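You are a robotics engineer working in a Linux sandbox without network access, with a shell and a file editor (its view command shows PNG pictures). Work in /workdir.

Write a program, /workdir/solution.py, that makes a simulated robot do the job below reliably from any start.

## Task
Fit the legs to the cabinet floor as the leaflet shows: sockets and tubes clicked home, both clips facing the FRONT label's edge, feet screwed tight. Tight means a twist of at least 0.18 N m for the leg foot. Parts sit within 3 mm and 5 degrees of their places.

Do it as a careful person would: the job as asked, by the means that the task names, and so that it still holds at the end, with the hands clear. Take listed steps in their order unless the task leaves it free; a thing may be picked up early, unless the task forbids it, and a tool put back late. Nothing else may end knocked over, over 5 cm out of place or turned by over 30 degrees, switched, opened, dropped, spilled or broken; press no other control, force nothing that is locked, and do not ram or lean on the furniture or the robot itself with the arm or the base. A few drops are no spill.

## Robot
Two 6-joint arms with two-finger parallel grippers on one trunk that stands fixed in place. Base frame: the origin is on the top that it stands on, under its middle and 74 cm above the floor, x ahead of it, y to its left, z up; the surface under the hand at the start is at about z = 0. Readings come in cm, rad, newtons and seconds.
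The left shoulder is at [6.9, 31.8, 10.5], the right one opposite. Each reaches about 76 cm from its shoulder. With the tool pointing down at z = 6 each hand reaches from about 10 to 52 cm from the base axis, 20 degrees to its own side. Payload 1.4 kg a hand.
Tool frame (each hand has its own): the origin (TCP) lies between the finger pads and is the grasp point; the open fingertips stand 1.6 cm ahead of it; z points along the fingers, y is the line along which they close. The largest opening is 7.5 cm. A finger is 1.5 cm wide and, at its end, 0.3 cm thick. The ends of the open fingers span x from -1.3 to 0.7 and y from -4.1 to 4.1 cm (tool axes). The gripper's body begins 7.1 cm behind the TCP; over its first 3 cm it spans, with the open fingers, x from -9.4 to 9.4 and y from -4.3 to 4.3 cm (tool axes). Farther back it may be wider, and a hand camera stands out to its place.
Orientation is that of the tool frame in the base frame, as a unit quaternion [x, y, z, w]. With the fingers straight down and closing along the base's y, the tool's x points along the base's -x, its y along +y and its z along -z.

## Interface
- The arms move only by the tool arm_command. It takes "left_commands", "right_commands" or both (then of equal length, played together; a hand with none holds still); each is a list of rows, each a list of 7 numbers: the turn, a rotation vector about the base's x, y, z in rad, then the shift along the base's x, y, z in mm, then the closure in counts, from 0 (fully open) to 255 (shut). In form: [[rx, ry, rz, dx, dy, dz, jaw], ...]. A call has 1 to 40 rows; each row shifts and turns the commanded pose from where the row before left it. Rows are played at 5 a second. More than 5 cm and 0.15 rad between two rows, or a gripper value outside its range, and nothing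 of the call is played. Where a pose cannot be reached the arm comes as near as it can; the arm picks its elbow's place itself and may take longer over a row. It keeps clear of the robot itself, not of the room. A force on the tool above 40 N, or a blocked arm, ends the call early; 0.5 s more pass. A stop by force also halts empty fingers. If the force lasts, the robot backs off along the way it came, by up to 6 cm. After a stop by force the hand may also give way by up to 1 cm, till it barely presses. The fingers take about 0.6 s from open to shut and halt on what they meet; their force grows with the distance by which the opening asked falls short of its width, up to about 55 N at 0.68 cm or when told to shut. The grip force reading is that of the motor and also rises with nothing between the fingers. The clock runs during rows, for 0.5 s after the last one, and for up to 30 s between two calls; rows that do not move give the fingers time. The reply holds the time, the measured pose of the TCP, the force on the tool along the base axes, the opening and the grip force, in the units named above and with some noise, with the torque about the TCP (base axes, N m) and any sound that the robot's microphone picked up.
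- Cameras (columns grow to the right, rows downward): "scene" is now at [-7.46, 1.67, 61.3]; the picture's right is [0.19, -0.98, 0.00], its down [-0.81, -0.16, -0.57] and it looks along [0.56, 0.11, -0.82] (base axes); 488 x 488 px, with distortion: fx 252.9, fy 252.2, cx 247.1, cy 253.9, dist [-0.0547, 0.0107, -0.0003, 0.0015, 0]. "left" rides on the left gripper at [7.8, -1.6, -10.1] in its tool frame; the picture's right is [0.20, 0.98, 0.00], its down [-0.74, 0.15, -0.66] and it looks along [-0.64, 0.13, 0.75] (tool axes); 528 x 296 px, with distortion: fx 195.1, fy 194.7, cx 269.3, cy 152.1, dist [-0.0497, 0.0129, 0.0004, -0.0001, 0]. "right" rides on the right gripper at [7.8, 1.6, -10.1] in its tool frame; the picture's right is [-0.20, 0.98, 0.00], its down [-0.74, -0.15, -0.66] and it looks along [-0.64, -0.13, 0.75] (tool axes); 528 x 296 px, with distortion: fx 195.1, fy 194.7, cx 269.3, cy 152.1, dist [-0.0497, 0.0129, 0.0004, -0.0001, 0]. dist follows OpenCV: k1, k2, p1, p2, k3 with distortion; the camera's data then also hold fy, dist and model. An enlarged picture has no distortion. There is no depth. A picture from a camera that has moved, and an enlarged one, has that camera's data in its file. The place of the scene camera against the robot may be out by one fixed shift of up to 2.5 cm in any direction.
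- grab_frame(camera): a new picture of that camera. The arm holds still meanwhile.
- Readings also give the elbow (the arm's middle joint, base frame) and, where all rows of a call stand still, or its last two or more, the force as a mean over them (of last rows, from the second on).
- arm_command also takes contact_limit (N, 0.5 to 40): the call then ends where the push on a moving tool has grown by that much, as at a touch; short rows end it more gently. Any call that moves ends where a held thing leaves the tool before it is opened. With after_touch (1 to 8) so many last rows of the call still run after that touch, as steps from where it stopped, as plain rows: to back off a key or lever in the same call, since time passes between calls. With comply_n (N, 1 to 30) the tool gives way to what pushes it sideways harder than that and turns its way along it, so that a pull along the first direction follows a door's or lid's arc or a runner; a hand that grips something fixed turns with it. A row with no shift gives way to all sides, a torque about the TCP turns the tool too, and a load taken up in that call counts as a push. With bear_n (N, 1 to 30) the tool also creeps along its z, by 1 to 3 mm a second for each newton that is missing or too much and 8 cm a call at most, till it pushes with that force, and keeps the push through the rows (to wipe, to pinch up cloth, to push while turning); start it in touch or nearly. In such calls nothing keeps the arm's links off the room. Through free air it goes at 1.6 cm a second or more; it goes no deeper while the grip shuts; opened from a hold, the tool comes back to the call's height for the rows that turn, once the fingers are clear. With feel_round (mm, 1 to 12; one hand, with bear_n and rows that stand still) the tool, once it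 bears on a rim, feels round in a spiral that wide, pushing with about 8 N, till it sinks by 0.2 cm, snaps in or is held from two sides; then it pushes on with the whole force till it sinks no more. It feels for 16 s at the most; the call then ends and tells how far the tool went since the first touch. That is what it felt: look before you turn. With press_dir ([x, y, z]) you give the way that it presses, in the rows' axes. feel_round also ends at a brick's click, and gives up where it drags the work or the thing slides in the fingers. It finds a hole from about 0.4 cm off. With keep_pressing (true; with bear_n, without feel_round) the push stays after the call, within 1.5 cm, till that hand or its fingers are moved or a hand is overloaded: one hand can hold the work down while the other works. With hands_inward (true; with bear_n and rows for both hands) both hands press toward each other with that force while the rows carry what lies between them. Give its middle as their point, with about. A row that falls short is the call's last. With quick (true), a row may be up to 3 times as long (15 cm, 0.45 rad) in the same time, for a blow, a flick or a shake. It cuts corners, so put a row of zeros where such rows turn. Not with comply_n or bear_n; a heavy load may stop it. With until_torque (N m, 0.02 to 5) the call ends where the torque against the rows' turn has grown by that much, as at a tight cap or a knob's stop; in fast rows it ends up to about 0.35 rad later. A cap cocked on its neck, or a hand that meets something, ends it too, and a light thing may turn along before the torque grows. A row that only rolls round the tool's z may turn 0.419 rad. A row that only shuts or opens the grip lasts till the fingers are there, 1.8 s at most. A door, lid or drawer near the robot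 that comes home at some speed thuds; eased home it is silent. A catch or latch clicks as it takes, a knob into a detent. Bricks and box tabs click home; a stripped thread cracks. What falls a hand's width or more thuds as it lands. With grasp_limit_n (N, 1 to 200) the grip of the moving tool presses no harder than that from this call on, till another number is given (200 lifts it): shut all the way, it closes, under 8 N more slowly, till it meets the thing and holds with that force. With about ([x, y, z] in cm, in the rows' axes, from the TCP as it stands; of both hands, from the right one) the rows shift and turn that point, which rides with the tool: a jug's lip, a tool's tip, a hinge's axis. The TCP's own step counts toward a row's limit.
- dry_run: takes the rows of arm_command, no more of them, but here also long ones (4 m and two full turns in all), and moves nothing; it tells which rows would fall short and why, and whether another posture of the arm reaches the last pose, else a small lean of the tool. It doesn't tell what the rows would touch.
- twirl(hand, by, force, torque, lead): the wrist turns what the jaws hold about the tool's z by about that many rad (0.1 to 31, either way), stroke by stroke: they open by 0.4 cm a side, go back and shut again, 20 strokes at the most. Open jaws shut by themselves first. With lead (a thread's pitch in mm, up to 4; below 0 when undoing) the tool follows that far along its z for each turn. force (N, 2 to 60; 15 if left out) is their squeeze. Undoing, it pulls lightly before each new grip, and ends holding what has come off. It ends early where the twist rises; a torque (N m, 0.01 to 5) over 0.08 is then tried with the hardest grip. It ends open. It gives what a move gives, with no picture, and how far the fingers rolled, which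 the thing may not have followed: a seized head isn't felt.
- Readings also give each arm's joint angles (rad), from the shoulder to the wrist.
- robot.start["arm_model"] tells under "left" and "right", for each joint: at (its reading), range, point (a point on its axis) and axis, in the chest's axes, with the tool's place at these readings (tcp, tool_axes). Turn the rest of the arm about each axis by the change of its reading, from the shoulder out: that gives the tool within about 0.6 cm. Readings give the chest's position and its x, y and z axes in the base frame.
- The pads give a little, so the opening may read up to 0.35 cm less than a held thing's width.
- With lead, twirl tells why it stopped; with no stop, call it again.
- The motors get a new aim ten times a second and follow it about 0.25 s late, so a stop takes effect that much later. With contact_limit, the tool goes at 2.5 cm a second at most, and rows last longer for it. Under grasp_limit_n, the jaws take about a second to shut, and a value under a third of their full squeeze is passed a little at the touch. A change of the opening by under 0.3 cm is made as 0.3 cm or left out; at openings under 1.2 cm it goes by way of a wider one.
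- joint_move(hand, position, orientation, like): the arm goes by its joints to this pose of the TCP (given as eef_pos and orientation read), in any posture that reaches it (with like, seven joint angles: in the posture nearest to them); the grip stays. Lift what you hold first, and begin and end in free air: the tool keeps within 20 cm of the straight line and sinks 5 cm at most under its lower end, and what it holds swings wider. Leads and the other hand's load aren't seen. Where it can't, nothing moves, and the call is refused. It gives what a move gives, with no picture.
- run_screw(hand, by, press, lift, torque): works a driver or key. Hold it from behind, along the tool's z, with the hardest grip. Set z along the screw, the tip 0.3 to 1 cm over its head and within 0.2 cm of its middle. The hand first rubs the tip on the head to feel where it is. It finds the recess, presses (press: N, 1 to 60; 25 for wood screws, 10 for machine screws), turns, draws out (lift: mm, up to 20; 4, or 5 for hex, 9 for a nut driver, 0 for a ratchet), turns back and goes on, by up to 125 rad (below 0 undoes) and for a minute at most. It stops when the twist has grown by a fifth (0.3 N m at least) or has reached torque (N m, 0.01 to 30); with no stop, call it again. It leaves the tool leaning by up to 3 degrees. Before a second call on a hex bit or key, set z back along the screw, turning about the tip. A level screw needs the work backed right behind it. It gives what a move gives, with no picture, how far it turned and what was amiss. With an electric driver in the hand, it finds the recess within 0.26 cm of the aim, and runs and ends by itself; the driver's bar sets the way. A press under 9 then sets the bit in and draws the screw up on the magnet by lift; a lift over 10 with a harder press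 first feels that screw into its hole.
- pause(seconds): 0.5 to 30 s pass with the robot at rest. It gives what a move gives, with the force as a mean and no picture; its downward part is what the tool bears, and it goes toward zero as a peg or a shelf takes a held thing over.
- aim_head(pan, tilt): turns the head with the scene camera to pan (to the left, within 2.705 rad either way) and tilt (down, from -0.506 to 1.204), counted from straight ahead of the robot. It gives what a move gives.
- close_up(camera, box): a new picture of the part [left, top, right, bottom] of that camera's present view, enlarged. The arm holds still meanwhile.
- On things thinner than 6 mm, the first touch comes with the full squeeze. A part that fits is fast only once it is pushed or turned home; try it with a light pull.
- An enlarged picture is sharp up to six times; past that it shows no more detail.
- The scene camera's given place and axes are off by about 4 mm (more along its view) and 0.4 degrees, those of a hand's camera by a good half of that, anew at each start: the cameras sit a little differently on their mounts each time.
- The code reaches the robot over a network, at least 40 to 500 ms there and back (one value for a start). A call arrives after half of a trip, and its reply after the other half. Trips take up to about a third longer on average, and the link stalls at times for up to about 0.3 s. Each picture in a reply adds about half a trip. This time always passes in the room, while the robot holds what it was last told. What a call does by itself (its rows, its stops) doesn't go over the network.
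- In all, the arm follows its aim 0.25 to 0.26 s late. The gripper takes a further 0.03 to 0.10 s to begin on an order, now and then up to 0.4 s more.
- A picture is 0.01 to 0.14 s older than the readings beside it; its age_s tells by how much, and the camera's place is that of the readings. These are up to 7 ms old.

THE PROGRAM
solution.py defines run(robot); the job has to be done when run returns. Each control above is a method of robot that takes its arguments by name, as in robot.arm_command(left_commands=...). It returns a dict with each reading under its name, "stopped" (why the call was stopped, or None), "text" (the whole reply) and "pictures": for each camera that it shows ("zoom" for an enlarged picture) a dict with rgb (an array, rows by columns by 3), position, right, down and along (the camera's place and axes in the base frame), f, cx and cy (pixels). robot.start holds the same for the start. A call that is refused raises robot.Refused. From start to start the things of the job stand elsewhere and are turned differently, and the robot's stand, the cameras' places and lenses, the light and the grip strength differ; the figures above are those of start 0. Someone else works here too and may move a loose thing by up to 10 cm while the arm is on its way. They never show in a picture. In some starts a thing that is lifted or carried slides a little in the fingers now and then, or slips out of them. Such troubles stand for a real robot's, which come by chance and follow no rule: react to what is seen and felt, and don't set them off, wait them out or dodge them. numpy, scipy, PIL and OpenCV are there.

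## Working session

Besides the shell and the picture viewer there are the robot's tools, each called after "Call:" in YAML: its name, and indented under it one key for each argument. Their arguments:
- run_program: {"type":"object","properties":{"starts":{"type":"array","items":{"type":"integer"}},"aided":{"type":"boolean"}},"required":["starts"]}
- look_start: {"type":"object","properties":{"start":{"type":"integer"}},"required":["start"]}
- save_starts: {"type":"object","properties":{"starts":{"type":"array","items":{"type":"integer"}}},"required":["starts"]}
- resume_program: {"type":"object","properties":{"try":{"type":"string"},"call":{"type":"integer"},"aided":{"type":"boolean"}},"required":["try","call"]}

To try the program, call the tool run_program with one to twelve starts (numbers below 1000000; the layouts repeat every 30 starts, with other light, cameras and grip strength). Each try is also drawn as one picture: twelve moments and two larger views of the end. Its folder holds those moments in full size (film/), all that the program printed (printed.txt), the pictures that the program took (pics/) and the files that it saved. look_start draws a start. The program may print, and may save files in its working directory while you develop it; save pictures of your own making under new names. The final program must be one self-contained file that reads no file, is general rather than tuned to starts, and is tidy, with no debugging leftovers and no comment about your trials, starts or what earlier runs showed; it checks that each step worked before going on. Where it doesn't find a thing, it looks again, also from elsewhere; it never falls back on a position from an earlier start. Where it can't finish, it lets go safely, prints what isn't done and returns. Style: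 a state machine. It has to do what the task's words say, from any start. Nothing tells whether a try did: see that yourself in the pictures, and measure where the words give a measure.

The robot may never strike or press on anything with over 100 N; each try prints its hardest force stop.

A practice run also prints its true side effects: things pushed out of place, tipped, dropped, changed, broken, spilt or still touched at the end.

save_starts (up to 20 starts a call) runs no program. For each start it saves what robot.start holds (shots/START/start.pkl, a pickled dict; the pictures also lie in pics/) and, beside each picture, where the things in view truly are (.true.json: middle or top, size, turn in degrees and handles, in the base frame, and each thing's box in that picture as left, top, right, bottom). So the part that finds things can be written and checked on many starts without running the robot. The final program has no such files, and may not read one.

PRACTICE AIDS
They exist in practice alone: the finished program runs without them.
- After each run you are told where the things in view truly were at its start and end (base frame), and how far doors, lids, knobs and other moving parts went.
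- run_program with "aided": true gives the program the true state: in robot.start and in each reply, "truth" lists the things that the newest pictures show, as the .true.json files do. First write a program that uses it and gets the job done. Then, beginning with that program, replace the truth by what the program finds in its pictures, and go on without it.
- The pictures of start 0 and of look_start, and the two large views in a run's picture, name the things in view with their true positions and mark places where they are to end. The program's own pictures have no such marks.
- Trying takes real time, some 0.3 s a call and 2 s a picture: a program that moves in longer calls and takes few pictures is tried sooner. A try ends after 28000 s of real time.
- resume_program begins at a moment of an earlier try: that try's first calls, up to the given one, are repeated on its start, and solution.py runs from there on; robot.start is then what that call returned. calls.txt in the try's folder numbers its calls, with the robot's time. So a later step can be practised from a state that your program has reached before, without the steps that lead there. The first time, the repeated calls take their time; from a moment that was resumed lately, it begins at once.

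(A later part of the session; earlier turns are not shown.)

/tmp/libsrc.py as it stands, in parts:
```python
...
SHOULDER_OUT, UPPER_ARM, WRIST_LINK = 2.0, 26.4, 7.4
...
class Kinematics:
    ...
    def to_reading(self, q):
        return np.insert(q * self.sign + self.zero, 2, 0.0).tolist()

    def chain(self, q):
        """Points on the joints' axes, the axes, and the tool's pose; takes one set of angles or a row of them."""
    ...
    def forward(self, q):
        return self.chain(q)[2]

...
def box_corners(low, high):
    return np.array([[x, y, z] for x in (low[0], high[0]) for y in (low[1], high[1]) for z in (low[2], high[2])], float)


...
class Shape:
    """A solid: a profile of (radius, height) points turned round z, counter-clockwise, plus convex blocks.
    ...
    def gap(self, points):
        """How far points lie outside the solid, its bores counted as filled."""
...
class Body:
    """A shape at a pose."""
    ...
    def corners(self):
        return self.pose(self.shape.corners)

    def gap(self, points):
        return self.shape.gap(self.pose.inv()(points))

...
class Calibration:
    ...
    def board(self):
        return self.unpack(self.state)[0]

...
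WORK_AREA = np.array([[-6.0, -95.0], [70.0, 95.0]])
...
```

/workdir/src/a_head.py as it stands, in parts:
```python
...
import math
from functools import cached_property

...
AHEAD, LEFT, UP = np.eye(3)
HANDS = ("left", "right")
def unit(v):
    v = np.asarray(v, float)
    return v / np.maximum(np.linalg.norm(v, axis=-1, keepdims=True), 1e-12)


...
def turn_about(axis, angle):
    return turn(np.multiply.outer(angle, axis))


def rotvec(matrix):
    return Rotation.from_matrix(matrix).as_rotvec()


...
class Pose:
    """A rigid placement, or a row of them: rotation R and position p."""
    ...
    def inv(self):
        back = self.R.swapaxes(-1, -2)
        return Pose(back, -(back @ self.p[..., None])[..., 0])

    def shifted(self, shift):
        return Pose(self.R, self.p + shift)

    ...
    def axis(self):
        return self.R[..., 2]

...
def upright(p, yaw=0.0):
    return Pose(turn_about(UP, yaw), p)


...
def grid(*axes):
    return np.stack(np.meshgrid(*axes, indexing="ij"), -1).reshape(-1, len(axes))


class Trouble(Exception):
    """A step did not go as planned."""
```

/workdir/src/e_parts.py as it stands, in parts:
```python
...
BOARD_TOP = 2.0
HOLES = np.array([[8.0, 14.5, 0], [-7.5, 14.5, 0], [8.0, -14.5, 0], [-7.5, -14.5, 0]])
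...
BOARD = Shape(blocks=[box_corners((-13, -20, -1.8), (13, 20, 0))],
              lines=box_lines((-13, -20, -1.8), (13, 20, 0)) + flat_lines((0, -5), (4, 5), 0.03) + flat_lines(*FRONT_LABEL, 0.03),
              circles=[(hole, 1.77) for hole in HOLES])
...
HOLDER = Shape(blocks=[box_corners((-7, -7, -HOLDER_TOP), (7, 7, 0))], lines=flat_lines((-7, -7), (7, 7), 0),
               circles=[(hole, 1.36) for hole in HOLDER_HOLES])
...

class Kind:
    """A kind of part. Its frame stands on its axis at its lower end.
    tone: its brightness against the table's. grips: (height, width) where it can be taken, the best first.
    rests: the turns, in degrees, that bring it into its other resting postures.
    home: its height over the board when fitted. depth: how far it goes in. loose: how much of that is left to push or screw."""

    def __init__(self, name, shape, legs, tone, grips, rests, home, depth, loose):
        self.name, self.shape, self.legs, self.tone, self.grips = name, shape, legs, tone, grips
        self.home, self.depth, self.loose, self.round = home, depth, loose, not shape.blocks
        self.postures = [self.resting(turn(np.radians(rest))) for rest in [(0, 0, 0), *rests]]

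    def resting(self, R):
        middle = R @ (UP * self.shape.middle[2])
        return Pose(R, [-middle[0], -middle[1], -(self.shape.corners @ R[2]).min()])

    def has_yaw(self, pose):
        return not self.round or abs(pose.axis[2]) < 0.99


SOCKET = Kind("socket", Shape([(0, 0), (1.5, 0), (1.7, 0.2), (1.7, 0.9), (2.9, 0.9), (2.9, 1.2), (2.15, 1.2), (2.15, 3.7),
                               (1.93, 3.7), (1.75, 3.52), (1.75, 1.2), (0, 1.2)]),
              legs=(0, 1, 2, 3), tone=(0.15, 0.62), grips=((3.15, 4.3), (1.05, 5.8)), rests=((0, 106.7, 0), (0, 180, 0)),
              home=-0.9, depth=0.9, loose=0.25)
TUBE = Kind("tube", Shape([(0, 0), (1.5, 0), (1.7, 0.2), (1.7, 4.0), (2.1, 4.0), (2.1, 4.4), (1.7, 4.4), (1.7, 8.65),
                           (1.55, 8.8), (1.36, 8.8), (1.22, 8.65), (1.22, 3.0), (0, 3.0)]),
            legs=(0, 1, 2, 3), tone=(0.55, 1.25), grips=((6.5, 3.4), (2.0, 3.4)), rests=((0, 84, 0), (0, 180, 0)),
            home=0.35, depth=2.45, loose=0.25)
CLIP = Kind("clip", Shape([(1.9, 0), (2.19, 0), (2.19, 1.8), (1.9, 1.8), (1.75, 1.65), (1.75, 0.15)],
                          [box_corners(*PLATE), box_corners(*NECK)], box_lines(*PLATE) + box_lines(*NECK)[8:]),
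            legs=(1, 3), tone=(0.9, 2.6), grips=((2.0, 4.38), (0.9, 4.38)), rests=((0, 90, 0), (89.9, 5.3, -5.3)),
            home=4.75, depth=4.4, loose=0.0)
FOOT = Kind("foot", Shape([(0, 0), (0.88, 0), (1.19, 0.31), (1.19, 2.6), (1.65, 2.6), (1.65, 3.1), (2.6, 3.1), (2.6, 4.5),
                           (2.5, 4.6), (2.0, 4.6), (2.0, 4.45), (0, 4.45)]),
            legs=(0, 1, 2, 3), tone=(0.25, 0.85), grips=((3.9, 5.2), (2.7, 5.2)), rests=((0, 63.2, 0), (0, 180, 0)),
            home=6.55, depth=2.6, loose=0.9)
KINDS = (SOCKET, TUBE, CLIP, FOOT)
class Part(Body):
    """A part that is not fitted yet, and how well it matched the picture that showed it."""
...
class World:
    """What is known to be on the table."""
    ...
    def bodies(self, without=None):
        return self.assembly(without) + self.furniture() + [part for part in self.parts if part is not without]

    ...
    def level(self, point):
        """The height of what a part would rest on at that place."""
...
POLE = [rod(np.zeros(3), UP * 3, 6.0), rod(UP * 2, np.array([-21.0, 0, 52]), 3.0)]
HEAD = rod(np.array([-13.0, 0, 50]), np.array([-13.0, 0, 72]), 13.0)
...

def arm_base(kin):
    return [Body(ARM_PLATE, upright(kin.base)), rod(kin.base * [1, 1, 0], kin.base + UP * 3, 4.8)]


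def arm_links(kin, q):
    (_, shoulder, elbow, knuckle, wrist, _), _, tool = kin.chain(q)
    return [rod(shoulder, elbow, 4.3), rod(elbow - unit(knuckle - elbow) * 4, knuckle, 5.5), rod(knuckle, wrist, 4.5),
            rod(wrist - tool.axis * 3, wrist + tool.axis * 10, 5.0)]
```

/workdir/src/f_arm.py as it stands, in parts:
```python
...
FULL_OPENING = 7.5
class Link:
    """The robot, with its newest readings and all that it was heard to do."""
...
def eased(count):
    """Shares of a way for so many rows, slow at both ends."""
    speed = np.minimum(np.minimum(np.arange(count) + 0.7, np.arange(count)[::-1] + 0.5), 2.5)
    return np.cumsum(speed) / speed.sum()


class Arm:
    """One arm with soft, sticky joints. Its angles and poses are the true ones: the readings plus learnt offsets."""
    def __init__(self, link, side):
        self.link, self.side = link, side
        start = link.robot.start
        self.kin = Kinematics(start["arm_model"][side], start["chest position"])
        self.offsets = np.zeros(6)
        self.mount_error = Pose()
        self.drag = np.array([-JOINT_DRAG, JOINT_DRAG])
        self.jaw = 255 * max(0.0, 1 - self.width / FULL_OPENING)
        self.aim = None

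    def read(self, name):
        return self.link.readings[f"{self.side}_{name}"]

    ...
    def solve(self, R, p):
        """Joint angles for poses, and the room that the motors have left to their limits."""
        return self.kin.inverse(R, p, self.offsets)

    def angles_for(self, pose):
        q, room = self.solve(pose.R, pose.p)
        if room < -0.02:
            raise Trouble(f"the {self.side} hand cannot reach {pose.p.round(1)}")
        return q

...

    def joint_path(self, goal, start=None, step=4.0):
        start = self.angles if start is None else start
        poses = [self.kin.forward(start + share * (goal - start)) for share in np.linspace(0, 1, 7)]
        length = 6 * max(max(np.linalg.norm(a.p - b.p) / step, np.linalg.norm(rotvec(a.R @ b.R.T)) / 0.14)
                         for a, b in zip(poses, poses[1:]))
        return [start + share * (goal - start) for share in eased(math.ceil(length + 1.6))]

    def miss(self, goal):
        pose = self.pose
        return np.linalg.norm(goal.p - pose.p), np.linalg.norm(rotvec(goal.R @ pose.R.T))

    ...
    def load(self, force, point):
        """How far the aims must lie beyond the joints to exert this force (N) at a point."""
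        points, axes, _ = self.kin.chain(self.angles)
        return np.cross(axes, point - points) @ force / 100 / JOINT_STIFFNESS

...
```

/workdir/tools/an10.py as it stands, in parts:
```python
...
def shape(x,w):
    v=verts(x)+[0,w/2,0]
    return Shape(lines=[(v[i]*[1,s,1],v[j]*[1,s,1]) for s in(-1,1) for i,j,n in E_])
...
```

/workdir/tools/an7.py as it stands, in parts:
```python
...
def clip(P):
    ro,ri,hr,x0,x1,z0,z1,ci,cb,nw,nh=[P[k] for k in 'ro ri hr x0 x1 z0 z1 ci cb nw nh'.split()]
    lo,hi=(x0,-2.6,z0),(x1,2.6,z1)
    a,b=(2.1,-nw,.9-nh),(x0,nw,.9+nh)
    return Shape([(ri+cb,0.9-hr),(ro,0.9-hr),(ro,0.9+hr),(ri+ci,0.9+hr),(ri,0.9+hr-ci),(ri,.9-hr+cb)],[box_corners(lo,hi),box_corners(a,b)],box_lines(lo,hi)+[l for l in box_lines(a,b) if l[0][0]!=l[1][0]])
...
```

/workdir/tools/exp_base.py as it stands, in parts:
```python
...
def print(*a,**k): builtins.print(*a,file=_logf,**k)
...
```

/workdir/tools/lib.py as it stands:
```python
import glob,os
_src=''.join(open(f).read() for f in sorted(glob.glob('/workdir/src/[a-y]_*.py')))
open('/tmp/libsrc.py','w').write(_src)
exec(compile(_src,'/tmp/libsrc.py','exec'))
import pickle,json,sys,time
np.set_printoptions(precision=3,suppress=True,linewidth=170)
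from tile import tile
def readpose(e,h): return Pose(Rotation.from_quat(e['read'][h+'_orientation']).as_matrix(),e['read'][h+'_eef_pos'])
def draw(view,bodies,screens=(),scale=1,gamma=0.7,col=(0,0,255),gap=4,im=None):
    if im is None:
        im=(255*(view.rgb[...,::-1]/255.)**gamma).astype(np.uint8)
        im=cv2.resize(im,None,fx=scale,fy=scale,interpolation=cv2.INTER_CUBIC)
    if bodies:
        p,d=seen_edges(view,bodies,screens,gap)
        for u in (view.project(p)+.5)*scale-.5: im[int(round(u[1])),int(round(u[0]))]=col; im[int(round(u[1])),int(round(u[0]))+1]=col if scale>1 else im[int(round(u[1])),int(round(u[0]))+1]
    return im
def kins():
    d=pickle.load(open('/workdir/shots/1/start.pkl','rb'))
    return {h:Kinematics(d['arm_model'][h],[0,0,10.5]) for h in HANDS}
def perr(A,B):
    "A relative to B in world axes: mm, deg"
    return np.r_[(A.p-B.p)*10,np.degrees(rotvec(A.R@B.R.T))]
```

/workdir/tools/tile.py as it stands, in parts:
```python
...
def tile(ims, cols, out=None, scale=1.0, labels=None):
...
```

View /workdir/view/a.png

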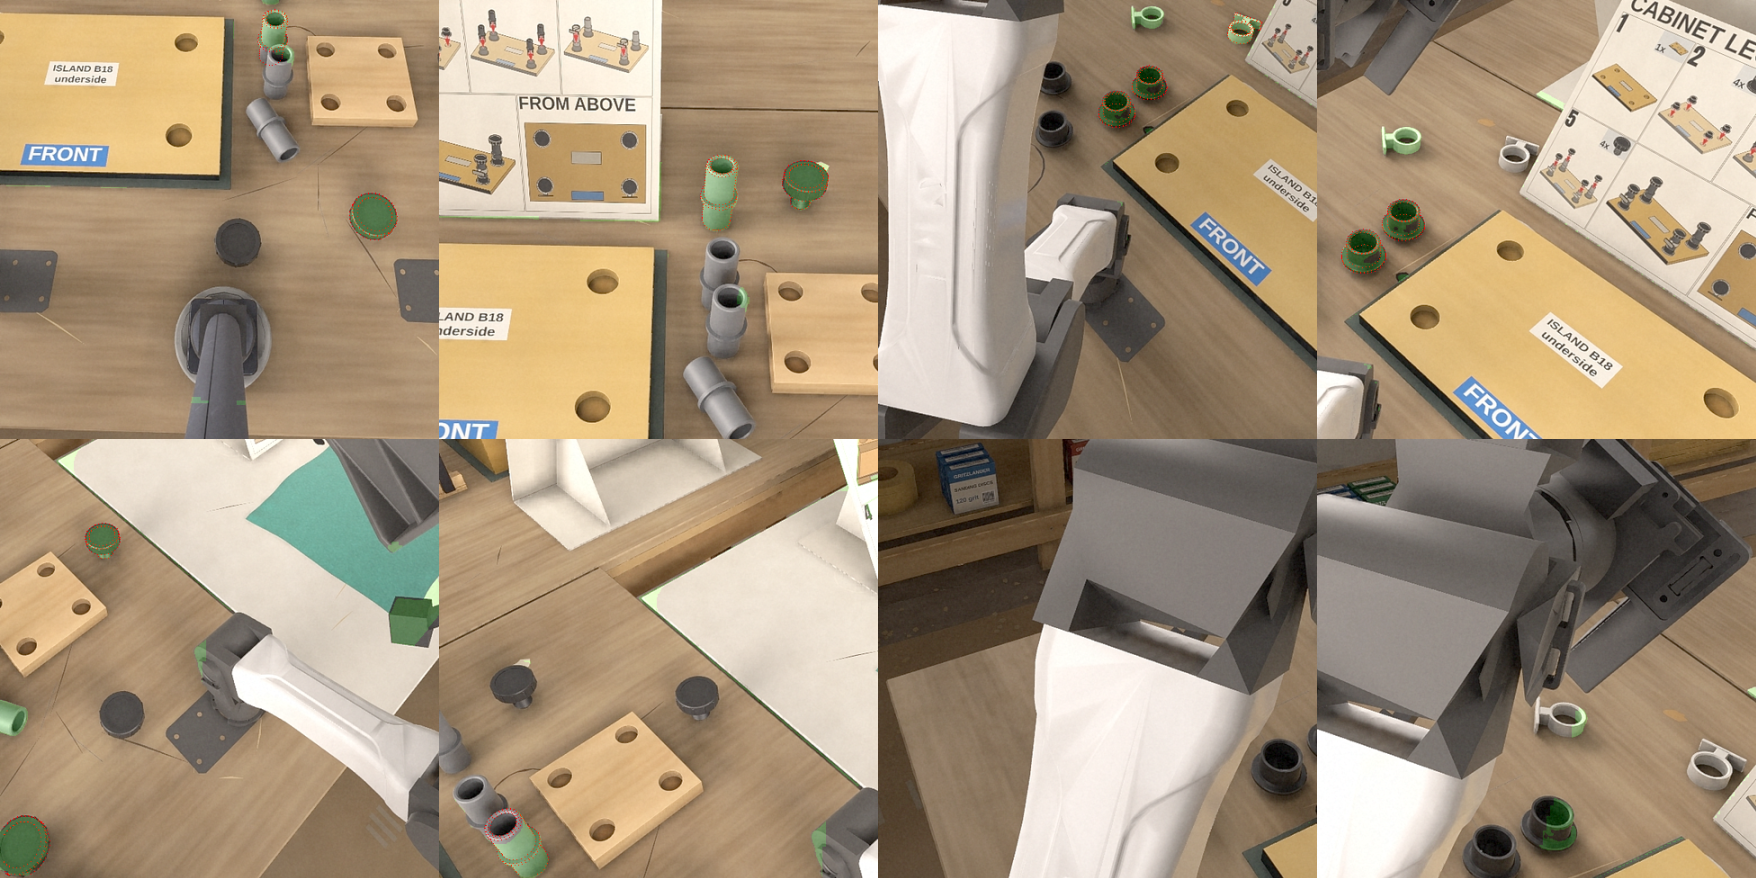

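```bash
cd /workdir && python3 - <<'EOF'
p='src/e_parts.py'; s=open(p).read()
s=s.replace("tone=(0.55, 1.25), grips=((6.5, 3.4), (2.0, 3.4))","tone=(0.45, 1.25), grips=(Grip(6.5, 3.4), Grip(2.0, 3.4, cost=0.8))")
s=s.replace("grips=((3.15, 4.3), (1.05, 5.8))","grips=(Grip(3.15, 4.3), Grip(1.05, 5.8, cost=1.5))")
s=s.replace("tone=(0.9, 2.6), grips=((2.0, 4.38), (0.9, 4.38)), rests=","tone=(0.7, 2.6), grips=(Grip(2.0, 4.38), Grip(0.9, 4.38, cost=1.5), Grip(2.0, 5.89, 0.755, 0.1), Grip(0.9, 5.89, 0.755, 1.5)),\n            rests=")
s=s.replace("grips=((3.9, 5.2), (2.7, 5.2))","grips=(Grip(3.9, 5.2), Grip(2.7, 5.2, cost=1.5))")
s=s.replace('''class Kind:
''','''class Grip(NamedTuple):
    """Where a part can be taken: at a height on its axis, or to one side of it across a flat face."""
    height: float
    width: float
    aside: float = 0.0
    cost: float = 0.0


class Kind:
''').replace("tone: its brightness against the table's. grips: (height, width) where it can be taken, the best first.","tone: its brightness against the table's.")
open(p,'w').write(s)
p='src/a_head.py'; s=open(p).read()
s=s.replace("from functools import cached_property","from functools import cache, cached_property\nfrom typing import NamedTuple")
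open(p,'w').write(s)
EOF
cat > src/i_plan.py <<'EOF'

# ---------------------------------------------------------------- planning

POINTING_DOWN = np.diag([-1.0, 1, -1])
HOVER = 5.0
SPINS = np.radians(np.arange(0, 360, 15))
LEANS = np.radians([*range(-165, -50, 15), -52, -44, -36, -28, -20, -10, 0, 10, 20, 28, 36, 44, 52, *range(60, 181, 15)])
REGRIP_COST, SET_DOWN_COST, NO_WAY = 1.8, 3.0, 1e3


def tool_turn(heading, lean, roll=0.0):
    """The tool pointing down, but leaning toward a heading."""
    return turn_about(UP, heading) @ turn_about(LEFT, -np.asarray(lean)) @ turn_about(UP, roll) @ POINTING_DOWN


def finger_points():
    """Points on the outside of one finger, each with the room that it needs."""
    points = []
    for z in (1.55, 0.5, -0.7, -2.0, -3.3, -4.8, -7.0):
        back, thickness = max(-5.5, 0.85 * z - 1.85), min(2.7, 0.95 - 0.38 * z)
        for x in np.linspace(back, min(0.75, 2.1 - z), 2 + int(-back / 1.7)):
            points += [(x, y, z, 0.45 - 0.08 * z) for y in (0, thickness)]
    return np.array(points)


FINGER_POINTS = finger_points()
BODY_POINTS = np.vstack([grid(np.linspace(-9.4, 1, 5), np.linspace(-4.4, 4.4, 4), [-7.1], [1.1]),
                         grid([-9.4, -4.4, 1], [-4.4, 0, 4.4], [-10.1], [1.2]), grid([-4.4], [0], [-13, -17], [5.8]),
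                         grid([1.5, 4.5], [0], [-12.5], [2.4]), grid([9.3], [-3, 0, 3], [-8.8], [1.2]),
                         grid([10.6], [-3, 0, 3], [-10.4], [1.2]), grid([7.3], [-1, 1], [-11.8], [3.2])])


def opening_for(width):
    return np.minimum(FULL_OPENING, width + 2.5)


def hand_points(openings):
    """For each opening, the points of the hand in the tool's frame, each with the room that it needs."""
    finger = FINGER_POINTS + np.multiply.outer(np.asarray(openings) / 2, [0, 1, 0, 0])[:, None]
    return np.concatenate([finger, finger * [1, -1, 1, 1], np.tile(BODY_POINTS, (len(finger), 1, 1))], 1)


class Grasps:
    """All ways to hold a kind of part: the tool's poses in the part's frame.
    Grasps of one family differ only by the part's symmetry."""

    def __init__(self, kind):
        rows = np.array([(spin, lean, *grip, number * len(LEANS) + index) for number, grip in enumerate(kind.grips)
                         for index, lean in enumerate(LEANS) for spin in ([np.pi / 2, -np.pi / 2] if grip.aside else SPINS)])
        spin, lean, height, width, aside, cost, family = rows.T
        tools = Pose(tool_turn(spin, lean), np.c_[aside, 0 * aside, height])
        free = np.ones(len(rows), bool)
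        for spare in (0.5, 1.2, 2.5):
            points = hand_points(width + spare)
            gaps = kind.shape.gap(tools(points[..., :3]).reshape(-1, 3)).reshape(len(rows), -1)
            free &= (gaps - np.minimum(points[..., 3] - 0.3, np.where(points[..., 2] > -7.05, 0.15, 1))).min(1) > 0
        self.tools, self.widths, self.leans = tools[free], width[free], lean[free]
        self.costs = (cost + 0.4 * np.sin(lean / 2) ** 2)[free]
        self.families = np.unique(family[free], return_inverse=True)[1] if kind.round else np.arange(free.sum())

    def by_family(self, costs):
        best = np.full(self.families.max() + 1, NO_WAY)
        np.minimum.at(best, self.families, costs)
        return best


grasps_of = cache(Grasps)


class Surroundings:
    """What one arm has to keep clear of."""

    def __init__(self, arm, bodies, floor=0.0, margin=0.0):
        self.arm, self.bodies, self.floor, self.margin = arm, list(bodies), floor, margin

    def gaps(self, points, needs):
        """The room that is left round each point, up to a few cm."""
        gaps = np.minimum(points[:, 2] - self.floor + 0.2, WORK_AREA[1, 0] - points[:, 0]) - needs
        low, high = points.min(0), points.max(0)
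        for body in self.bodies:
            middle, reach = body.middle, body.shape.radius + 3 + self.margin
            if np.linalg.norm(middle - np.clip(middle, low, high)) < reach + 6:
                away = points - middle
                near = np.nonzero(np.einsum("ni,ni->n", away, away) < (reach + needs) ** 2)[0]
                spare = 0.2 if body.shape in (BOARD, HOLDER) else -self.margin
                gaps[near] = np.minimum(gaps[near], body.gap(points[near]) - needs[near] + spare)
        return gaps

    def clearance(self, q, openings, load=None):
        """The least room that is left round the arm, for each set of joint angles."""
        joints, _, tools = self.arm.kin.chain(q)
        base, shoulder, elbow, knuckle, wrist = (joints[:, k, None] for k in range(5))
        hand = hand_points(np.broadcast_to(openings, len(q)))
        if load is not None:
            hand = np.concatenate([hand, np.tile(load, (len(q), 1, 1))], 1)
        points, needs = tools(hand[..., :3]), hand[..., 3]
        root, upper = base * [1, 1, 0], unit(elbow - shoulder)
        along = np.clip(((points - shoulder) * upper).sum(-1, keepdims=True), 0, UPPER_ARM)
        own = np.minimum(np.linalg.norm(points - shoulder - along * upper, axis=-1) - 4.6,
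                         np.linalg.norm(points - root - UP * np.clip(points[..., 2:], 0, 11), axis=-1) - 5.2) - needs
        shares = np.linspace(0, 1, 5)[:, None]
        links = np.concatenate([shoulder + shares[2:] * (elbow - shoulder), elbow + shares[1:] * (knuckle - elbow), wrist], 1)
        points, needs = np.concatenate([points, links], 1), np.c_[needs, np.full(links.shape[:2], 6.0)]
        gaps = self.gaps(points.reshape(-1, 3), needs.ravel()).reshape(needs.shape)
        reach_out = ((wrist - base)[:, 0, :2] * np.c_[np.cos(q[:, 0]), np.sin(q[:, 0])]).sum(1)
        return np.minimum(np.minimum(gaps.min(1), own.min(1) + 0.5), reach_out - 6.5)

    def visit_costs(self, tools, widths, rise=HOVER):
        """How awkward it is to come straight down to each of the tool poses and to leave again, with the fingers open."""
        costs = np.full(len(tools.p), NO_WAY)
        lean = np.arccos(np.clip(-tools.axis[:, 2], -1, 1))
        at = np.nonzero((lean < 0.95) & (np.abs(tools.R[:, 2, 1]) < 0.15))[0]
        levels = [self.arm.solve(tools.R[at], tools.p[at] + UP * height) for height in (0, rise / 2, rise)]
        room = np.min([level[1] for level in levels], 0)
        keep = room > 0.03
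        at, room, angles = at[keep], room[keep], [level[0][keep] for level in levels]
        widths, clear = np.broadcast_to(widths, len(costs))[at], np.full(len(at), 9.0)
        for q in angles:
            free = clear >= 0
            if free.any():
                clear[free] = np.minimum(clear[free], self.clearance(q[free], opening_for(widths[free])))
        cost = (0.9 * lean[at] ** 2 + 0.8 * np.maximum(0, 1 - room / 0.15) ** 2 + 0.9 * np.maximum(0, 1 - clear / 1.2) ** 2
                + 0.04 * angles[0][:, 5] ** 2)
        costs[at] = np.where(clear >= 0, cost, NO_WAY)
        return costs

    def lifted(self, q, height):
        """Joint angles that hold the tool so much higher, leaning outward as far as that takes."""
        pose, leans = self.arm.kin.forward(q), np.arange(0, 1.2, 0.1)
        across = np.array([math.sin(q[0]), -math.cos(q[0]), 0])
        angles, room = self.arm.solve(turn_about(across, leans) @ pose.R, np.tile(pose.p + UP * height, (len(leans), 1)))
        return angles[np.argmax(room > 0.02)] if height and room.max() > 0.02 else q

    def route(self, goal, opening, load=None):
        """A quick way to the goal's joint angles that keeps well clear of everything."""
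        start, heights = self.arm.angles, (0, 4, 9, 15)
        ups, downs = ([self.lifted(q, height) for height in heights] for q in (start, goal))
        tucked = [np.array([q[0], -0.1, 1.6, 1.3, 0, q[5]]) for q in (start, goal)]
        ways = [[start, up, down, goal] for up in ups for down in downs]
        ways += [[start, ups[k], *middle, downs[k], goal] for k in (0, 2) for middle in (tucked, tucked[:1], tucked[1:])]
        paths = [self.arm.rows_through(way) for way in ways]
        samples = [np.vstack([path, (path + np.vstack([start, path[:-1]])) / 2]) for path in paths]
        least = min(0, *self.clearance(np.array([start, goal]), opening, load)) - 0.25
        best, best_cost = None, np.inf
        for path, sample in sorted(zip(paths, samples), key=lambda pair: len(pair[0])):
            if len(path) < best_cost:
                clear = self.clearance(sample, opening, load)
                cost = len(path) + 0.6 * (np.maximum(0, 2.5 - clear) ** 2).sum()
                if clear.min() > least and cost < best_cost:
                    best, best_cost = path, cost
        if best is None:
            raise Trouble(f"there is no free way for the {self.arm.side} arm")
        return best


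def press_levers(arm, tools):
    """The longest lever, in cm, that a downward push of each tool pose has on the weak wrist joints."""
    joints, axes, _ = arm.kin.chain(arm.solve(tools.R, tools.p)[0])
    return np.abs(np.cross(axes, tools.p[..., None, :] - joints)[..., 3:, 2]).max(-1)


def can_press(arm, tools):
    return (press_levers(arm, tools) < 10.5) & (-tools.axis[..., 2] > math.cos(0.53))


class Planner:
    """Chooses arms, grasps and places where a part can be set down and taken anew."""

    def __init__(self, world, arms):
        self.world, self.arms = world, arms

    def around(self, arm, without=None, extra=(), **options):
        other = next(other for other in self.arms.values() if other is not arm)
        parked = arm_base(other.kin) + arm_links(other.kin, other.rest_angles)
        parked.append(Body(PARKED_HAND, other.kin.forward(other.rest_angles)))
        plate = arm_base(arm.kin)[0]
        return Surroundings(arm, [*self.world.bodies(without), *extra, *parked, plate, *POLE, HEAD], **options)

    def take_costs(self, arm, part, without=None):
        grasps = grasps_of(part.kind)
        return self.around(arm, without or part, [part]).visit_costs(part.pose @ grasps.tools, grasps.widths) + grasps.costs

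    def seat_costs(self, arm, seat, tools, widths, without=None):
        """The cost of putting a part into its seat for each of the tool's poses in the part's frame."""
        kind, pose = seat.kind, self.world.board @ seat.pose
        tools = pose @ tools
        costs = self.around(arm, without).visit_costs(tools, widths, max(HOVER, kind.depth + 2))
        at = np.nonzero(costs < NO_WAY)[0]
        if kind in (SOCKET, TUBE) and len(at):
            costs[at] += np.where(can_press(arm, tools[at]), 0.008 * press_levers(arm, tools[at]) ** 2, REGRIP_COST)
        return costs

    def stands(self, part, posture):
        """Free places, in one posture, within reach of the arms."""
        kind, world = part.kind, self.world
        others = [body for body in world.bodies(part) if body.shape is not BOARD] + POLE
        others += [body for arm in self.arms.values() for body in arm_base(arm.kin)]
        spots = grid(np.arange(12, 50, 6.0), np.arange(-48, 49, 6.0), [0.0])
        on_board = world.board.inv()(spots)[:, :2]
        inset = (np.array([13, 20]) - np.abs(on_board)).min(1)
        off_holes = np.linalg.norm(on_board[:, None] - HOLES[:, :2], axis=2).min(1)
        size = kind.shape.radius if kind.has_yaw(posture) else 3.0
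        spots[:, 2] = BOARD_TOP * (inset > 0)
        free = ((inset > size + 1) & (off_holes > size + 3) | (inset < -size - 3)) & (np.abs(on_board[:, 1]) < 42)
        free &= np.min([body.gap(spots + UP * height) for body in others for height in (0.5, 3)], 0) > size + 3
        yaws = np.arange(0, 6.2, np.pi / 6) if kind.has_yaw(posture) else [0.0]
        spots = spots[free][np.argsort(np.linalg.norm(spots[free] - [26, 0, 0], axis=1))]
        return [upright(spot, yaw) @ posture for spot in spots[:10 if len(yaws) > 1 else 30] for yaw in yaws]

    def family_costs(self, kind, costs_of):
        return np.concatenate([grasps_of(kind).by_family(costs_of(arm)) for arm in self.arms.values()])

    def direct_costs(self, seat, without=None):
        grasps = grasps_of(seat.kind)
        return self.family_costs(seat.kind, lambda arm: self.seat_costs(arm, seat, grasps.tools, grasps.widths, without))

    def stand_values(self, part, seat, postures):
        """Stands for the part, the cost of each grasp family there, and the cost of all that is left to do from there."""
        stands = [pose for posture in postures for pose in self.stands(part, posture)]
        costs = np.array([self.family_costs(part.kind, lambda arm: self.take_costs(arm, Part(part.kind, pose), part))
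                          for pose in stands]).reshape(len(stands), -1)
        onward = self.direct_costs(seat, part)
        for _ in range(3):
            values = SET_DOWN_COST + (costs + onward).min(1, initial=NO_WAY)
            onward = np.minimum(onward, (costs + values[:, None]).min(0, initial=NO_WAY))
        return stands, costs, values

    def choose_part(self, seat):
        """The part for this seat, so that as many parts as can be go straight into their seats."""
        kind = seat.kind
        parts = [part for part in self.world.parts if part.kind is kind]
        seats = [seat] + [s for s in self.world.seats if s.kind is kind and s.state == "empty" and s is not seat]
        take = np.array([self.family_costs(kind, lambda arm: self.take_costs(arm, part)) for part in parts])
        put = np.array([self.direct_costs(s) for s in seats])
        costs = np.minimum((take[:, None] + put).min(2), SET_DOWN_COST + 2 + np.minimum(take.min(1), 2)[:, None])
        costs[:, 0] += take.min(1) * (take.min(1) >= NO_WAY) - 10
        rows, columns = linear_sum_assignment(costs)
        return parts[rows[columns == 0][0]] if 0 in columns else parts[0]

    def plan_pick(self, part, seat):
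        """The arm and the grasp's number, and where to set the part down first, if that is needed."""
        grasps = grasps_of(part.kind)
        take = {arm: self.take_costs(arm, part) for arm in self.arms.values()}
        first = self.family_costs(part.kind, take.get)
        if first.min() >= NO_WAY:
            raise Trouble(f"no hand can take the {part.kind.name} at {part.middle.round(1)}")
        total, stand = first + self.direct_costs(seat, part), None
        for count in (1, 2):
            if total.min() > (SET_DOWN_COST + 1.5 + first.min() if count == 1 else NO_WAY):
                stands, costs, values = self.stand_values(part, seat, part.kind.postures[:count])
                by_way = first + costs + values[:, None]
                if by_way.min(initial=NO_WAY) < total.min():
                    best = np.argmin(by_way.min(1))
                    total, stand = by_way[best], stands[best]
        if total.min() >= NO_WAY:
            raise Trouble(f"there is no way to bring the {part.kind.name} at {part.middle.round(1)} to its seat")
        number, family = divmod(np.argmin(total), len(total) // 2)
        arm = list(self.arms.values())[number]
        return arm, np.argmin(take[arm] + NO_WAY * (grasps.families != family)), stand

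    def plan_put(self, arm, part, hold, width, seat=None, stand=None):
        """The best pose of the tool to put the held part into its seat or on the stand, or None."""
        tools = upright(np.zeros(3), SPINS if part.kind.round else np.zeros(1)) @ hold.inv()
        if seat:
            pose, costs = self.world.board @ seat.pose, self.seat_costs(arm, seat, tools, width)
        else:
            pose, costs = stand, self.around(arm).visit_costs(stand @ tools, width)
        tools = pose @ tools
        costs += 0.05 * np.abs(arm.solve(tools.R, tools.p)[0][:, 5] - arm.angles[5])
        return tools[np.argmin(costs)] if costs.min() < NO_WAY else None

    def plan_regrip(self, seat, pose):
        """The arm and the grasp's number to take a part anew where it sits, and to push or turn it home."""
        grasps, options = grasps_of(seat.kind), []
        for arm in self.arms.values():
            costs = self.take_costs(arm, Part(seat.kind, pose), seat) + self.seat_costs(arm, seat, grasps.tools, grasps.widths, seat)
            if seat.kind is not CLIP:
                costs += NO_WAY * ~can_press(arm, pose @ grasps.tools)
            options.append((costs.min(), arm, np.argmin(costs)))
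        cost, arm, number = min(options, key=lambda option: option[0])
        if cost >= NO_WAY:
            raise Trouble(f"no hand can get at {seat}")
        return arm, number

    def plan_strokes(self, seat):
        """The arm and the lean of its tool, and the headings between which it can turn a foot farthest."""
        grip, options, step = FOOT.grips[0], [], math.radians(6)
        headings, centre = np.arange(0, 6.2, step), (self.world.board @ seat.home)(UP * (grip.height + FOOT.loose / 2))
        for arm in self.arms.values():
            around = self.around(arm, seat)
            for lean in np.radians([0, 6, 12, 18, 24, 30]):
                tools = Pose(tool_turn(headings, lean), centre)
                free = (around.visit_costs(tools, grip.width, 1.0) < NO_WAY) & (arm.solve(tools.R, tools.p)[1] > 0.06)
                runs = [np.argmin(np.append(np.roll(free, -k), False)) for k in range(len(free))]
                sweep = min(max(runs) - 1, 42) * step
                options.append((sweep * (1 - lean), arm, lean, headings[np.argmax(runs)], sweep))
        _, arm, lean, first, sweep = max(options, key=lambda option: option[0])
        if sweep < 0.3:
            raise Trouble(f"no hand can turn {seat}")
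        return arm, lean, first + sweep, first


def outlooks(arm):
    """Joint angles from which the hand's camera looks down on the table, and the camera's poses there."""
    heading, radius, height, lean, roll = grid(np.arange(-1.8, 1.81, 0.2), [15, 21, 27, 33, 39], [17, 23], [-0.3, 0, 0.3, 0.6],
                                               np.arange(-1.8, 1.81, 0.6)).T
    tools = Pose(tool_turn(heading, lean, roll), np.c_[radius * np.cos(heading), radius * np.sin(heading), height] + arm.kin.base * [1, 1, 0])
    q, room = arm.solve(tools.R, tools.p)
    return q[room > 0.12], tools[room > 0.12] @ arm.mount


def in_sight(cameras, points, farthest):
    """For each camera pose, which of the points lie well inside its picture and beside the fingers."""
    x, y, z = np.moveaxis(cameras.inv()(points), -1, 0)
    return (np.abs(x) < 1.1 * z) & (np.abs(y) < 0.65 * z) & ((y < 0.1 * z) | (np.abs(x) > 0.7 * z)) & (z < farthest)
EOF
python3 - <<'EOF'
p='/workdir/src/e_parts.py'; s=open(p).read()
s=s.replace('''def arm_base(kin):''','''PARKED_HAND = Shape(blocks=[box_corners((-10, -7, -14), (11, 7, 2))])


def arm_base(kin):''')
open(p,'w').write(s)
p='/workdir/src/f_arm.py'; s=open(p).read()
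a=s.index('    def joint_path('); b=s.index('    def miss(')
s=s[:a]+'''    def rows_through(self, corners, step=4.2):
        """Joint angles, one set for each row, along straight joint moves from corner to corner."""
        fine = np.vstack([np.linspace(a, b, 8, endpoint=False) for a, b in zip(corners, corners[1:])] + [corners[-1]])
        tools = self.kin.forward(fine)
        turns = np.linalg.norm(rotvec(tools.R[1:] @ tools.R[:-1].swapaxes(1, 2)), axis=1)
        rows = np.r_[0, np.cumsum(np.maximum(np.linalg.norm(np.diff(tools.p, axis=0), axis=1) / step, turns / 0.135) + 1e-6)]
        at = eased(math.ceil(rows[-1] + 2.2)) * rows[-1]
        return np.array([np.interp(at, rows, joint) for joint in fine.T]).T

'''+s[b:]
s=s.replace('''        self.mount_error = Pose()
''','''        self.mount, self.mount_error = Pose(), Pose()
        self.rest_angles = np.array([0.9 * np.sign(self.kin.base[1]), -0.4, 1.6, 1.25, 0, 0])
''')
open(p,'w').write(s)
EOF
cat > tools/tplan.py <<'EOF'
from lib import *
import glob
NM={'leg socket':SOCKET,'leg tube':TUBE,'leg foot':FOOT,'toe kick clip':CLIP}
def layout(s):
    T={}
    for fn in glob.glob(f'../shots/{s}/pics/*.true.json'):
        for t in json.load(open(fn))['things']: T[(t['name'],tuple(t['centre']))]=t
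    for fn in glob.glob(f'../runs/017_start{s}/log.pkl'):
        for e in pickle.load(open(fn,'rb')):
            for t in e['truth']: T[(t['name'],tuple(t['centre']))]=t
    W=World()
    for t in T.values():
        c=np.array(t['centre']); y=np.radians(t['yaw'])
        if 'cabinet' in t['name']: W.board=upright([*c[:2],2]); W.leaflet=upright([c[0]+17.3,c[1],0])
        if 'holder' in t['name']: W.holder=upright([*c[:2],2.2],y)
        if t['name'] in NM:
            k=NM[t['name']]; z=max(0,t['foot_top_z'][0])
            if k is CLIP: P=upright([c[0]-.75*np.sin(y),c[1]+.75*np.cos(y),0],y-np.pi/2)
            elif t['tilt']>20: P=upright([*c[:2],0],y+np.pi)@k.postures[1]
            else: P=upright([*c[:2],z])
            W.parts.append(Part(k,P))
    return W
class FakeRobot:
    def __init__(s,n): s.start=pickle.load(open(f'../shots/{n}/start.pkl','rb'))
def setq(a,q): a.link.readings[a.side+'_joint angles']=a.kin.to_reading(q)
def tilt(P): return round(math.degrees(math.acos(min(1,-P.axis[2]))))
def sim(s,verbose=False):
    W=layout(s); link=Link(FakeRobot(s)); arms={h:Arm(link,h) for h in HANDS}; PL=Planner(W,arms); out=[]; rows=0; t0=time.time()
    for a in arms.values(): setq(a,a.rest_angles)
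    def go(a,P,op,load=None):
        nonlocal rows
        q=a.angles_for(P); r=PL.around(a).route(q,op,load); rows+=len(r); setq(a,q)
    for seat in W.seats:
        k=seat.kind; G=grasps_of(k); line=''
        if not [p for p in W.parts if p.kind is k]: seat.state='fast'; out.append('-'); continue
        try:
            part=PL.choose_part(seat)
            for n in range(5):
                a,i,stand=PL.plan_pick(part,seat); tool=part.pose@G.tools[i]; hold=G.tools[i].inv(); w=G.widths[i]
                go(a,tool.shifted(UP*HOVER),opening_for(w)); W.parts.remove(part)
                put=PL.plan_put(a,part,hold,w,None if stand else seat,stand)
                go(a,put.shifted(UP*(HOVER if stand else k.depth+2)),w,np.c_[hold(k.shape.corners[::4]),np.full(len(k.shape.corners[::4]),.5)])
                line+='%s%d/%d>%d'%(a.side[0].upper(),round(np.degrees(G.leans[i])),tilt(tool),tilt(put))
                if not stand: break
                line+='@%d,%d '%tuple(stand.p[:2]); part.pose=stand; W.parts.append(part)
            seat.state='loose'
            if k in(SOCKET,TUBE) and not can_press(a,put):
                a,i=PL.plan_regrip(seat,W.board@seat.pose); line+=' re%s%d'%(a.side[0].upper(),round(np.degrees(G.leans[i])))
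            if k is FOOT:
                a,lean,h0,h1=PL.plan_strokes(seat); line+=' s%s%d:%.1f'%(a.side[0].upper(),round(np.degrees(lean)),h0-h1)
        except Trouble as e: line+=' !!'+str(e); W.parts=[p for p in W.parts if p is not part]
        seat.state='fast'; out.append(line)
    print(s,W.board.p[:2],'%.0fs'%(time.time()-t0),'rows',rows)
    for a,b in ((0,4),(4,8),(8,10),(10,14)): print('    ',' | '.join(out[a:b]))
if __name__=='__main__':
    for k in KINDS: t0=time.time(); g=grasps_of(k); print(k.name,len(g.widths),g.families.max()+1,round(time.time()-t0,2))
    for s in map(int,sys.argv[1:]): sim(s)
EOF
cd tools; python3 tplan.py 0 1 2 3 10
```

```text
socket 1248 52 0.08
tube 888 37 0.07
clip 531 531 0.16
foot 1440 60 0.07
0 [32. 21.] 8s rows 461
     L0/0>0 | L0/0>0 | L10/10>10 | L0/0>0
     L20/20>20 | L20/20>20 | R-44/40>44 reL10 | R20/20>20
     L28/28>28@30,24 L0/0>0 | L28/28>28
     L44/44>44 sL0:4.1 | L10/10>10 sL0:4.3 | R36/36>36 sL12:2.5 | R20/20>20 sL0:4.2
1 [ 32. -19.] 10s rows 455
     L20/20>20 | L0/0>0 | R10/10>10 | R0/0>0
     R28/28>28 | R10/10>10 | R10/10>10 | R10/10>10
     L20/20>20 | L0/0>0@12,12 R0/0>0
     R36/36>36 sR18:2.5 | R10/10>10 sR0:4.2 | R28/28>28 sR0:4.2 | R10/10>10 sR0:4.3
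2 [ 32. -19.] 13s rows 480
     R10/10>10 | L0/0>0 | R0/0>0 | R20/20>20
     R-75/9>9@33,-15 R-44/40>44 reR20 | R10/10>10 | R20/20>20 | R10/10>10
     L10/10>10 | L0/0>0@18,12 R0/0>0
     R44/44>44 sR18:2.5 | R10/10>10 sR0:4.2 | R44/44>44 sR0:4.2 | R10/10>10 sR0:4.3
3 [ 32. -19.] 5s rows 427
     L20/20>20 | L0/0>0 | R10/10>10 | R0/0>0
     R10/10>10 | R10/10>10 | R10/10>10 |  !!no hand can take the tube at [ 50.8 -45.9   2.1]
     L-10/10>10 | R28/28>28
     R44/44>44 sR18:2.5 | R10/10>10 sR0:4.2 | R28/28>28 sR0:4.2 | R10/10>10 sR0:4.3
10 [32. -9.] 25s rows 574
     L10/10>10 | L0/0>0 | R20/20>20 | L36/36>36 reR0
     R75/9>9@27,-2 R44/40>44 reL10 | R10/10>10 | R10/10>10 | R-75/9>9@39,-3 R-44/40>44 reR10
     L10/10>10 | L36/36>36@36,-12 R0/0>0
     L90/27>27@22,-4 R36/27>36 sL12:2.3 | R28/28>28 sL0:4.2 | R10/10>10 sR0:4.2 | R10/10>10 sR0:4.3
```

```bash
cd /workdir && python3 - <<'EOF'
p='src/e_parts.py'; s=open(p).read()
s=s.replace('''    """Where a part can be taken: at a height on its axis, or to one side of it across a flat face."""
    height: float
    width: float
    aside: float = 0.0
    cost: float = 0.0
''','''    """Where a part can be taken: at a height on its axis, or aside of it across a flat face; ahead: nearer the fingertips."""
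    height: float
    width: float
    cost: float = 0.0
    aside: float = 0.0
    ahead: float = 0.0
''')
s=s.replace("Grip(2.0, 3.4, cost=0.8))","Grip(6.5, 3.4, 0.5, ahead=0.7), Grip(2.0, 3.4, 0.8), Grip(2.0, 3.4, 1.2, ahead=0.7))")
s=s.replace("Grip(2.0, 5.89, 0.755, 0.1), Grip(0.9, 5.89, 0.755, 1.5)","Grip(2.0, 5.89, 0.1, aside=0.755), Grip(0.9, 5.89, 1.5, aside=0.755)").replace("cost=1.5)","1.5)")
open(p,'w').write(s)
p='src/i_plan.py'; s=open(p).read()
s=s.replace("spin, lean, height, width, aside, cost, family = rows.T","spin, lean, height, width, cost, aside, ahead, family = rows.T")
s=s.replace("np.c_[aside, 0 * aside, height])","np.c_[aside, 0 * aside, height]) @ Pose(None, -np.outer(ahead, UP))")
s=s.replace("(np.abs(tools.R[:, 2, 1]) < 0.15)","(slant < 0.3)").replace("        lean = np.arccos(np.clip(-tools.axis[:, 2], -1, 1))\n","        lean, slant = np.arccos(np.clip(-tools.axis[:, 2], -1, 1)), np.abs(tools.R[:, 2, 1])\n")
s=s.replace("+ 0.04 * angles[0][:, 5] ** 2)","+ 2 * slant[at] + 0.04 * angles[0][:, 5] ** 2)")
open(p,'w').write(s)
EOF
cd tools; (python3 tplan.py 3 4 5 6 7 8 9 11 2 > /tmp/p1.txt &  python3 tplan.py 12 13 14 15 16 17 18 19 10 > /tmp/p2.txt; wait); cat /tmp/p1.txt /tmp/p2.txt
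```

```text
socket 1248 52 0.09
tube 2328 97 0.19
clip 531 531 0.48
foot 1440 60 0.12
3 [ 32. -19.] 26s rows 493
     L20/20>20 | L0/0>0 | R10/10>10 | R0/0>0
     R90/16>6@14,9 L44/40>44 reR20 | R10/10>10 | R10/10>10 | R10/10>10
     L-10/10>10 | R28/28>28
     R44/44>44 sR18:2.5 | R10/10>10 sR0:4.2 | R28/28>28 sR0:4.2 | R10/10>10 sR0:4.3
4 [ 32. -19.] 46s rows 541
     L20/20>20 | L0/0>0 | R0/0>0 | R20/20>20
     R90/6>6@14,9 L44/40>44 reR20 | R90/6>6@14,9 L44/40>44 reL10 | R10/10>10 | R10/10>10
     L20/20>20 | L0/0>0@18,12 R0/0>0
     R36/36>36 sR18:2.5 | R10/10>10 sR0:4.2 | R28/28>28 sR0:4.2 | R10/10>10 sR0:4.3
5 [ 32. -19.] 33s rows 504
     R10/10>10 | L0/0>0 | R0/0>0 | R20/20>20
     R120/39>36@21,14 L44/40>44 reR20 | R10/10>10 | R10/10>10 | R10/10>10
     L10/10>10 | L0/0>0@18,12 R0/0>0
     R36/36>36 sR18:2.5 | R10/10>10 sR0:4.2 | R-36/36>36 sR0:4.2 | R10/10>10 sR0:4.3
6 [ 32. -19.] 18s rows 457
     L20/20>20 | L0/0>0 | R10/10>10 | R20/20>20
     R20/20>20 | R10/10>10 | R10/10>10 | R10/10>10
     L10/10>10 | L20/20>20@18,12 R0/0>0
     R44/44>44 sR18:2.5 | R10/10>10 sR0:4.2 | R28/28>28 sR0:4.2 | R10/10>10 sR0:4.3
7 [ 27. -19.] 18s rows 423
     L10/10>10 | L0/0>0 | R10/10>10 | R0/0>0
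     R10/10>10 | R10/10>10 | R10/10>10 | R10/10>10
     L10/10>10 | L0/0>0@24,12 R10/10>10
     R20/20>20 sR6:3.6 | R10/10>10 sR0:4.2 | R10/10>10 sR0:4.2 | -
8 [ 32. -19.] 17s rows 440
     L20/20>20 | L0/0>0 | R10/10>10 | R20/20>20
     R20/20>20 | R10/10>10 | R10/10>10 | R10/10>10
     L20/20>20 | L28/28>28@18,12 R0/0>0
     R36/36>36 sR18:2.5 | R10/10>10 sR0:4.2 | R36/36>36 sR0:4.2 | R10/10>10 sR0:4.3
9 [ 32. -14.] 16s rows 395
     L10/10>10 | L0/0>0 | R10/10>10 | R28/28>28
     R20/20>20 | R10/10>10 | R10/10>10 | R10/10>10
     L10/10>10 | L20/20>20@30,-12 R0/0>0
     R28/28>28 sL18:2.0 | R20/20>20 sL0:4.1 | R10/10>10 sR0:4.1 | -
11 [ 32. -19.] 11s rows 444
     R10/10>10 | L0/0>0 | R0/0>0 | R20/20>20
     R10/10>10 | R10/10>10 | R10/10>10 | R-52/35>52 reR10
     L28/28>28 | R36/36>36
     R28/28>28 sR18:2.5 | R10/10>10 sR0:4.2 | R20/20>20 sR0:4.2 | R10/10>10 sR0:4.3
2 [ 32. -19.] 28s rows 480
     R10/10>10 | L0/0>0 | R0/0>0 | R20/20>20
     R-75/9>9@33,-15 R-44/40>44 reR20 | R10/10>10 | R20/20>20 | R10/10>10
     L10/10>10 | L0/0>0@18,12 R0/0>0
     R44/44>44 sR18:2.5 | R10/10>10 sR0:4.2 | R44/44>44 sR0:4.2 | R10/10>10 sR0:4.3
socket 1248 52 0.09
tube 2328 97 0.2
clip 531 531 0.55
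foot 1440 60 0.07
12 [32. 21.] 12s rows 384
     L0/0>0 | L0/0>0 | L10/10>10 | L0/0>0
     L20/20>20 | L-52/35>52 reL10 | R28/28>28 | R10/10>10
     L20/20>20 |  !!no hand can take the clip at [56.3 48.   0.9]
     L20/20>20 sL0:4.1 | L10/10>10 sL0:4.3 | R36/36>36 sL12:2.5 | R20/20>20 sL0:4.2
13 [32. 21.] 21s rows 463
     L0/0>0 | L0/0>0 | L10/10>10 | L0/0>0
     L10/10>10 | L10/10>10 | R120/36>36@30,19 L-52/32>52 reL10 | L10/10>10
     L0/0>0 | L10/10>10
     L52/52>52 sL0:4.1 | L20/20>20 sL0:4.3 | R36/36>36 sL12:2.5 | R20/20>20 sL0:4.2
14 [32. -9.] 12s rows 447
     L10/10>10 | L0/0>0 | R20/20>20 | L36/36>36 reR0
     R-44/42>44 reL10 | R10/10>10 | R10/10>10 | R10/10>10
     L0/0>0 | L44/44>44
     R36/36>36 sL12:2.3 | R28/28>28 sL0:4.2 | R10/10>10 sR0:4.2 | R10/10>10 sR0:4.3
15 [ 32. -19.] 12s rows 420
     L20/20>20 | L0/0>0 | R10/10>10 | R20/20>20
     R20/20>20 | R10/10>10 | R10/10>10 | R-52/35>52 reR10
     L10/10>10 | R28/28>28
     R28/28>28 sR18:2.5 | R10/10>10 sR0:4.2 | R20/20>20 sR0:4.2 | R20/20>20 sR0:4.3
16 [ 27. -19.] 19s rows 447
     L10/10>10 | L0/0>0 | R0/0>0 | R0/0>0
     R10/10>10 | R10/10>10 | R10/10>10 | R90/6>6@27,-20 R44/40>44 reR10
     L10/10>10 | R20/20>20
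     R28/28>28 sR6:3.6 | R10/10>10 sR0:4.2 | R20/20>20 sR0:4.2 | -
17 [ 32. -19.] 33s rows 466
     L20/20>20 | L0/0>0 | R10/10>10 | R0/0>0
     R90/6>6@14,9 L44/40>44 reR20 | R10/10>10 | R10/10>10 | R28/28>28
     L20/20>20 | L0/0>0@18,12 R0/0>0
     R28/28>28 sR18:2.5 | R10/10>10 sR0:4.2 | R28/28>28 sR0:4.2 | R10/10>10 sR0:4.3
18 [ 32. -19.] 17s rows 515
     L20/20>20 | L0/0>0 | R10/10>10 | R0/0>0
     R20/20>20 | R-44/40>44 reL10 | R10/10>10 | R10/10>10
     L20/20>20 | L0/0>0@18,12 R0/0>0
     R44/44>44 sR18:2.5 | R-10/10>10 sR0:4.2 | R28/28>28 sR0:4.2 | R20/20>20 sR0:4.3
19 [ 32. -19.] 21s rows 427
     R10/10>10 | L0/0>0 | R10/10>10 | R20/20>20
     R10/10>10 | R52/32>52 reL10 | R10/10>10 | R10/10>10
     L10/10>10 | L44/44>44@30,-18 R0/0>0
     R28/28>28 sR18:2.5 | R10/10>10 sR0:4.2 | R-20/20>20 sR0:4.2 | -
10 [32. -9.] 57s rows 572
     L10/10>10 | L0/0>0 | R20/20>20 | L36/36>36 reR0
     R75/9>9@27,-2 R44/40>44 reL10 | R10/10>10 | R10/10>10 | R-75/9>9@39,-3 R-44/40>44 reR10
     L10/10>10 | L36/36>36@36,-12 R0/0>0
     L90/30>27@22,-4 R36/27>36 sL12:2.3 | R28/28>28 sL0:4.2 | R10/10>10 sR0:4.2 | R10/10>10 sR0:4.3
```

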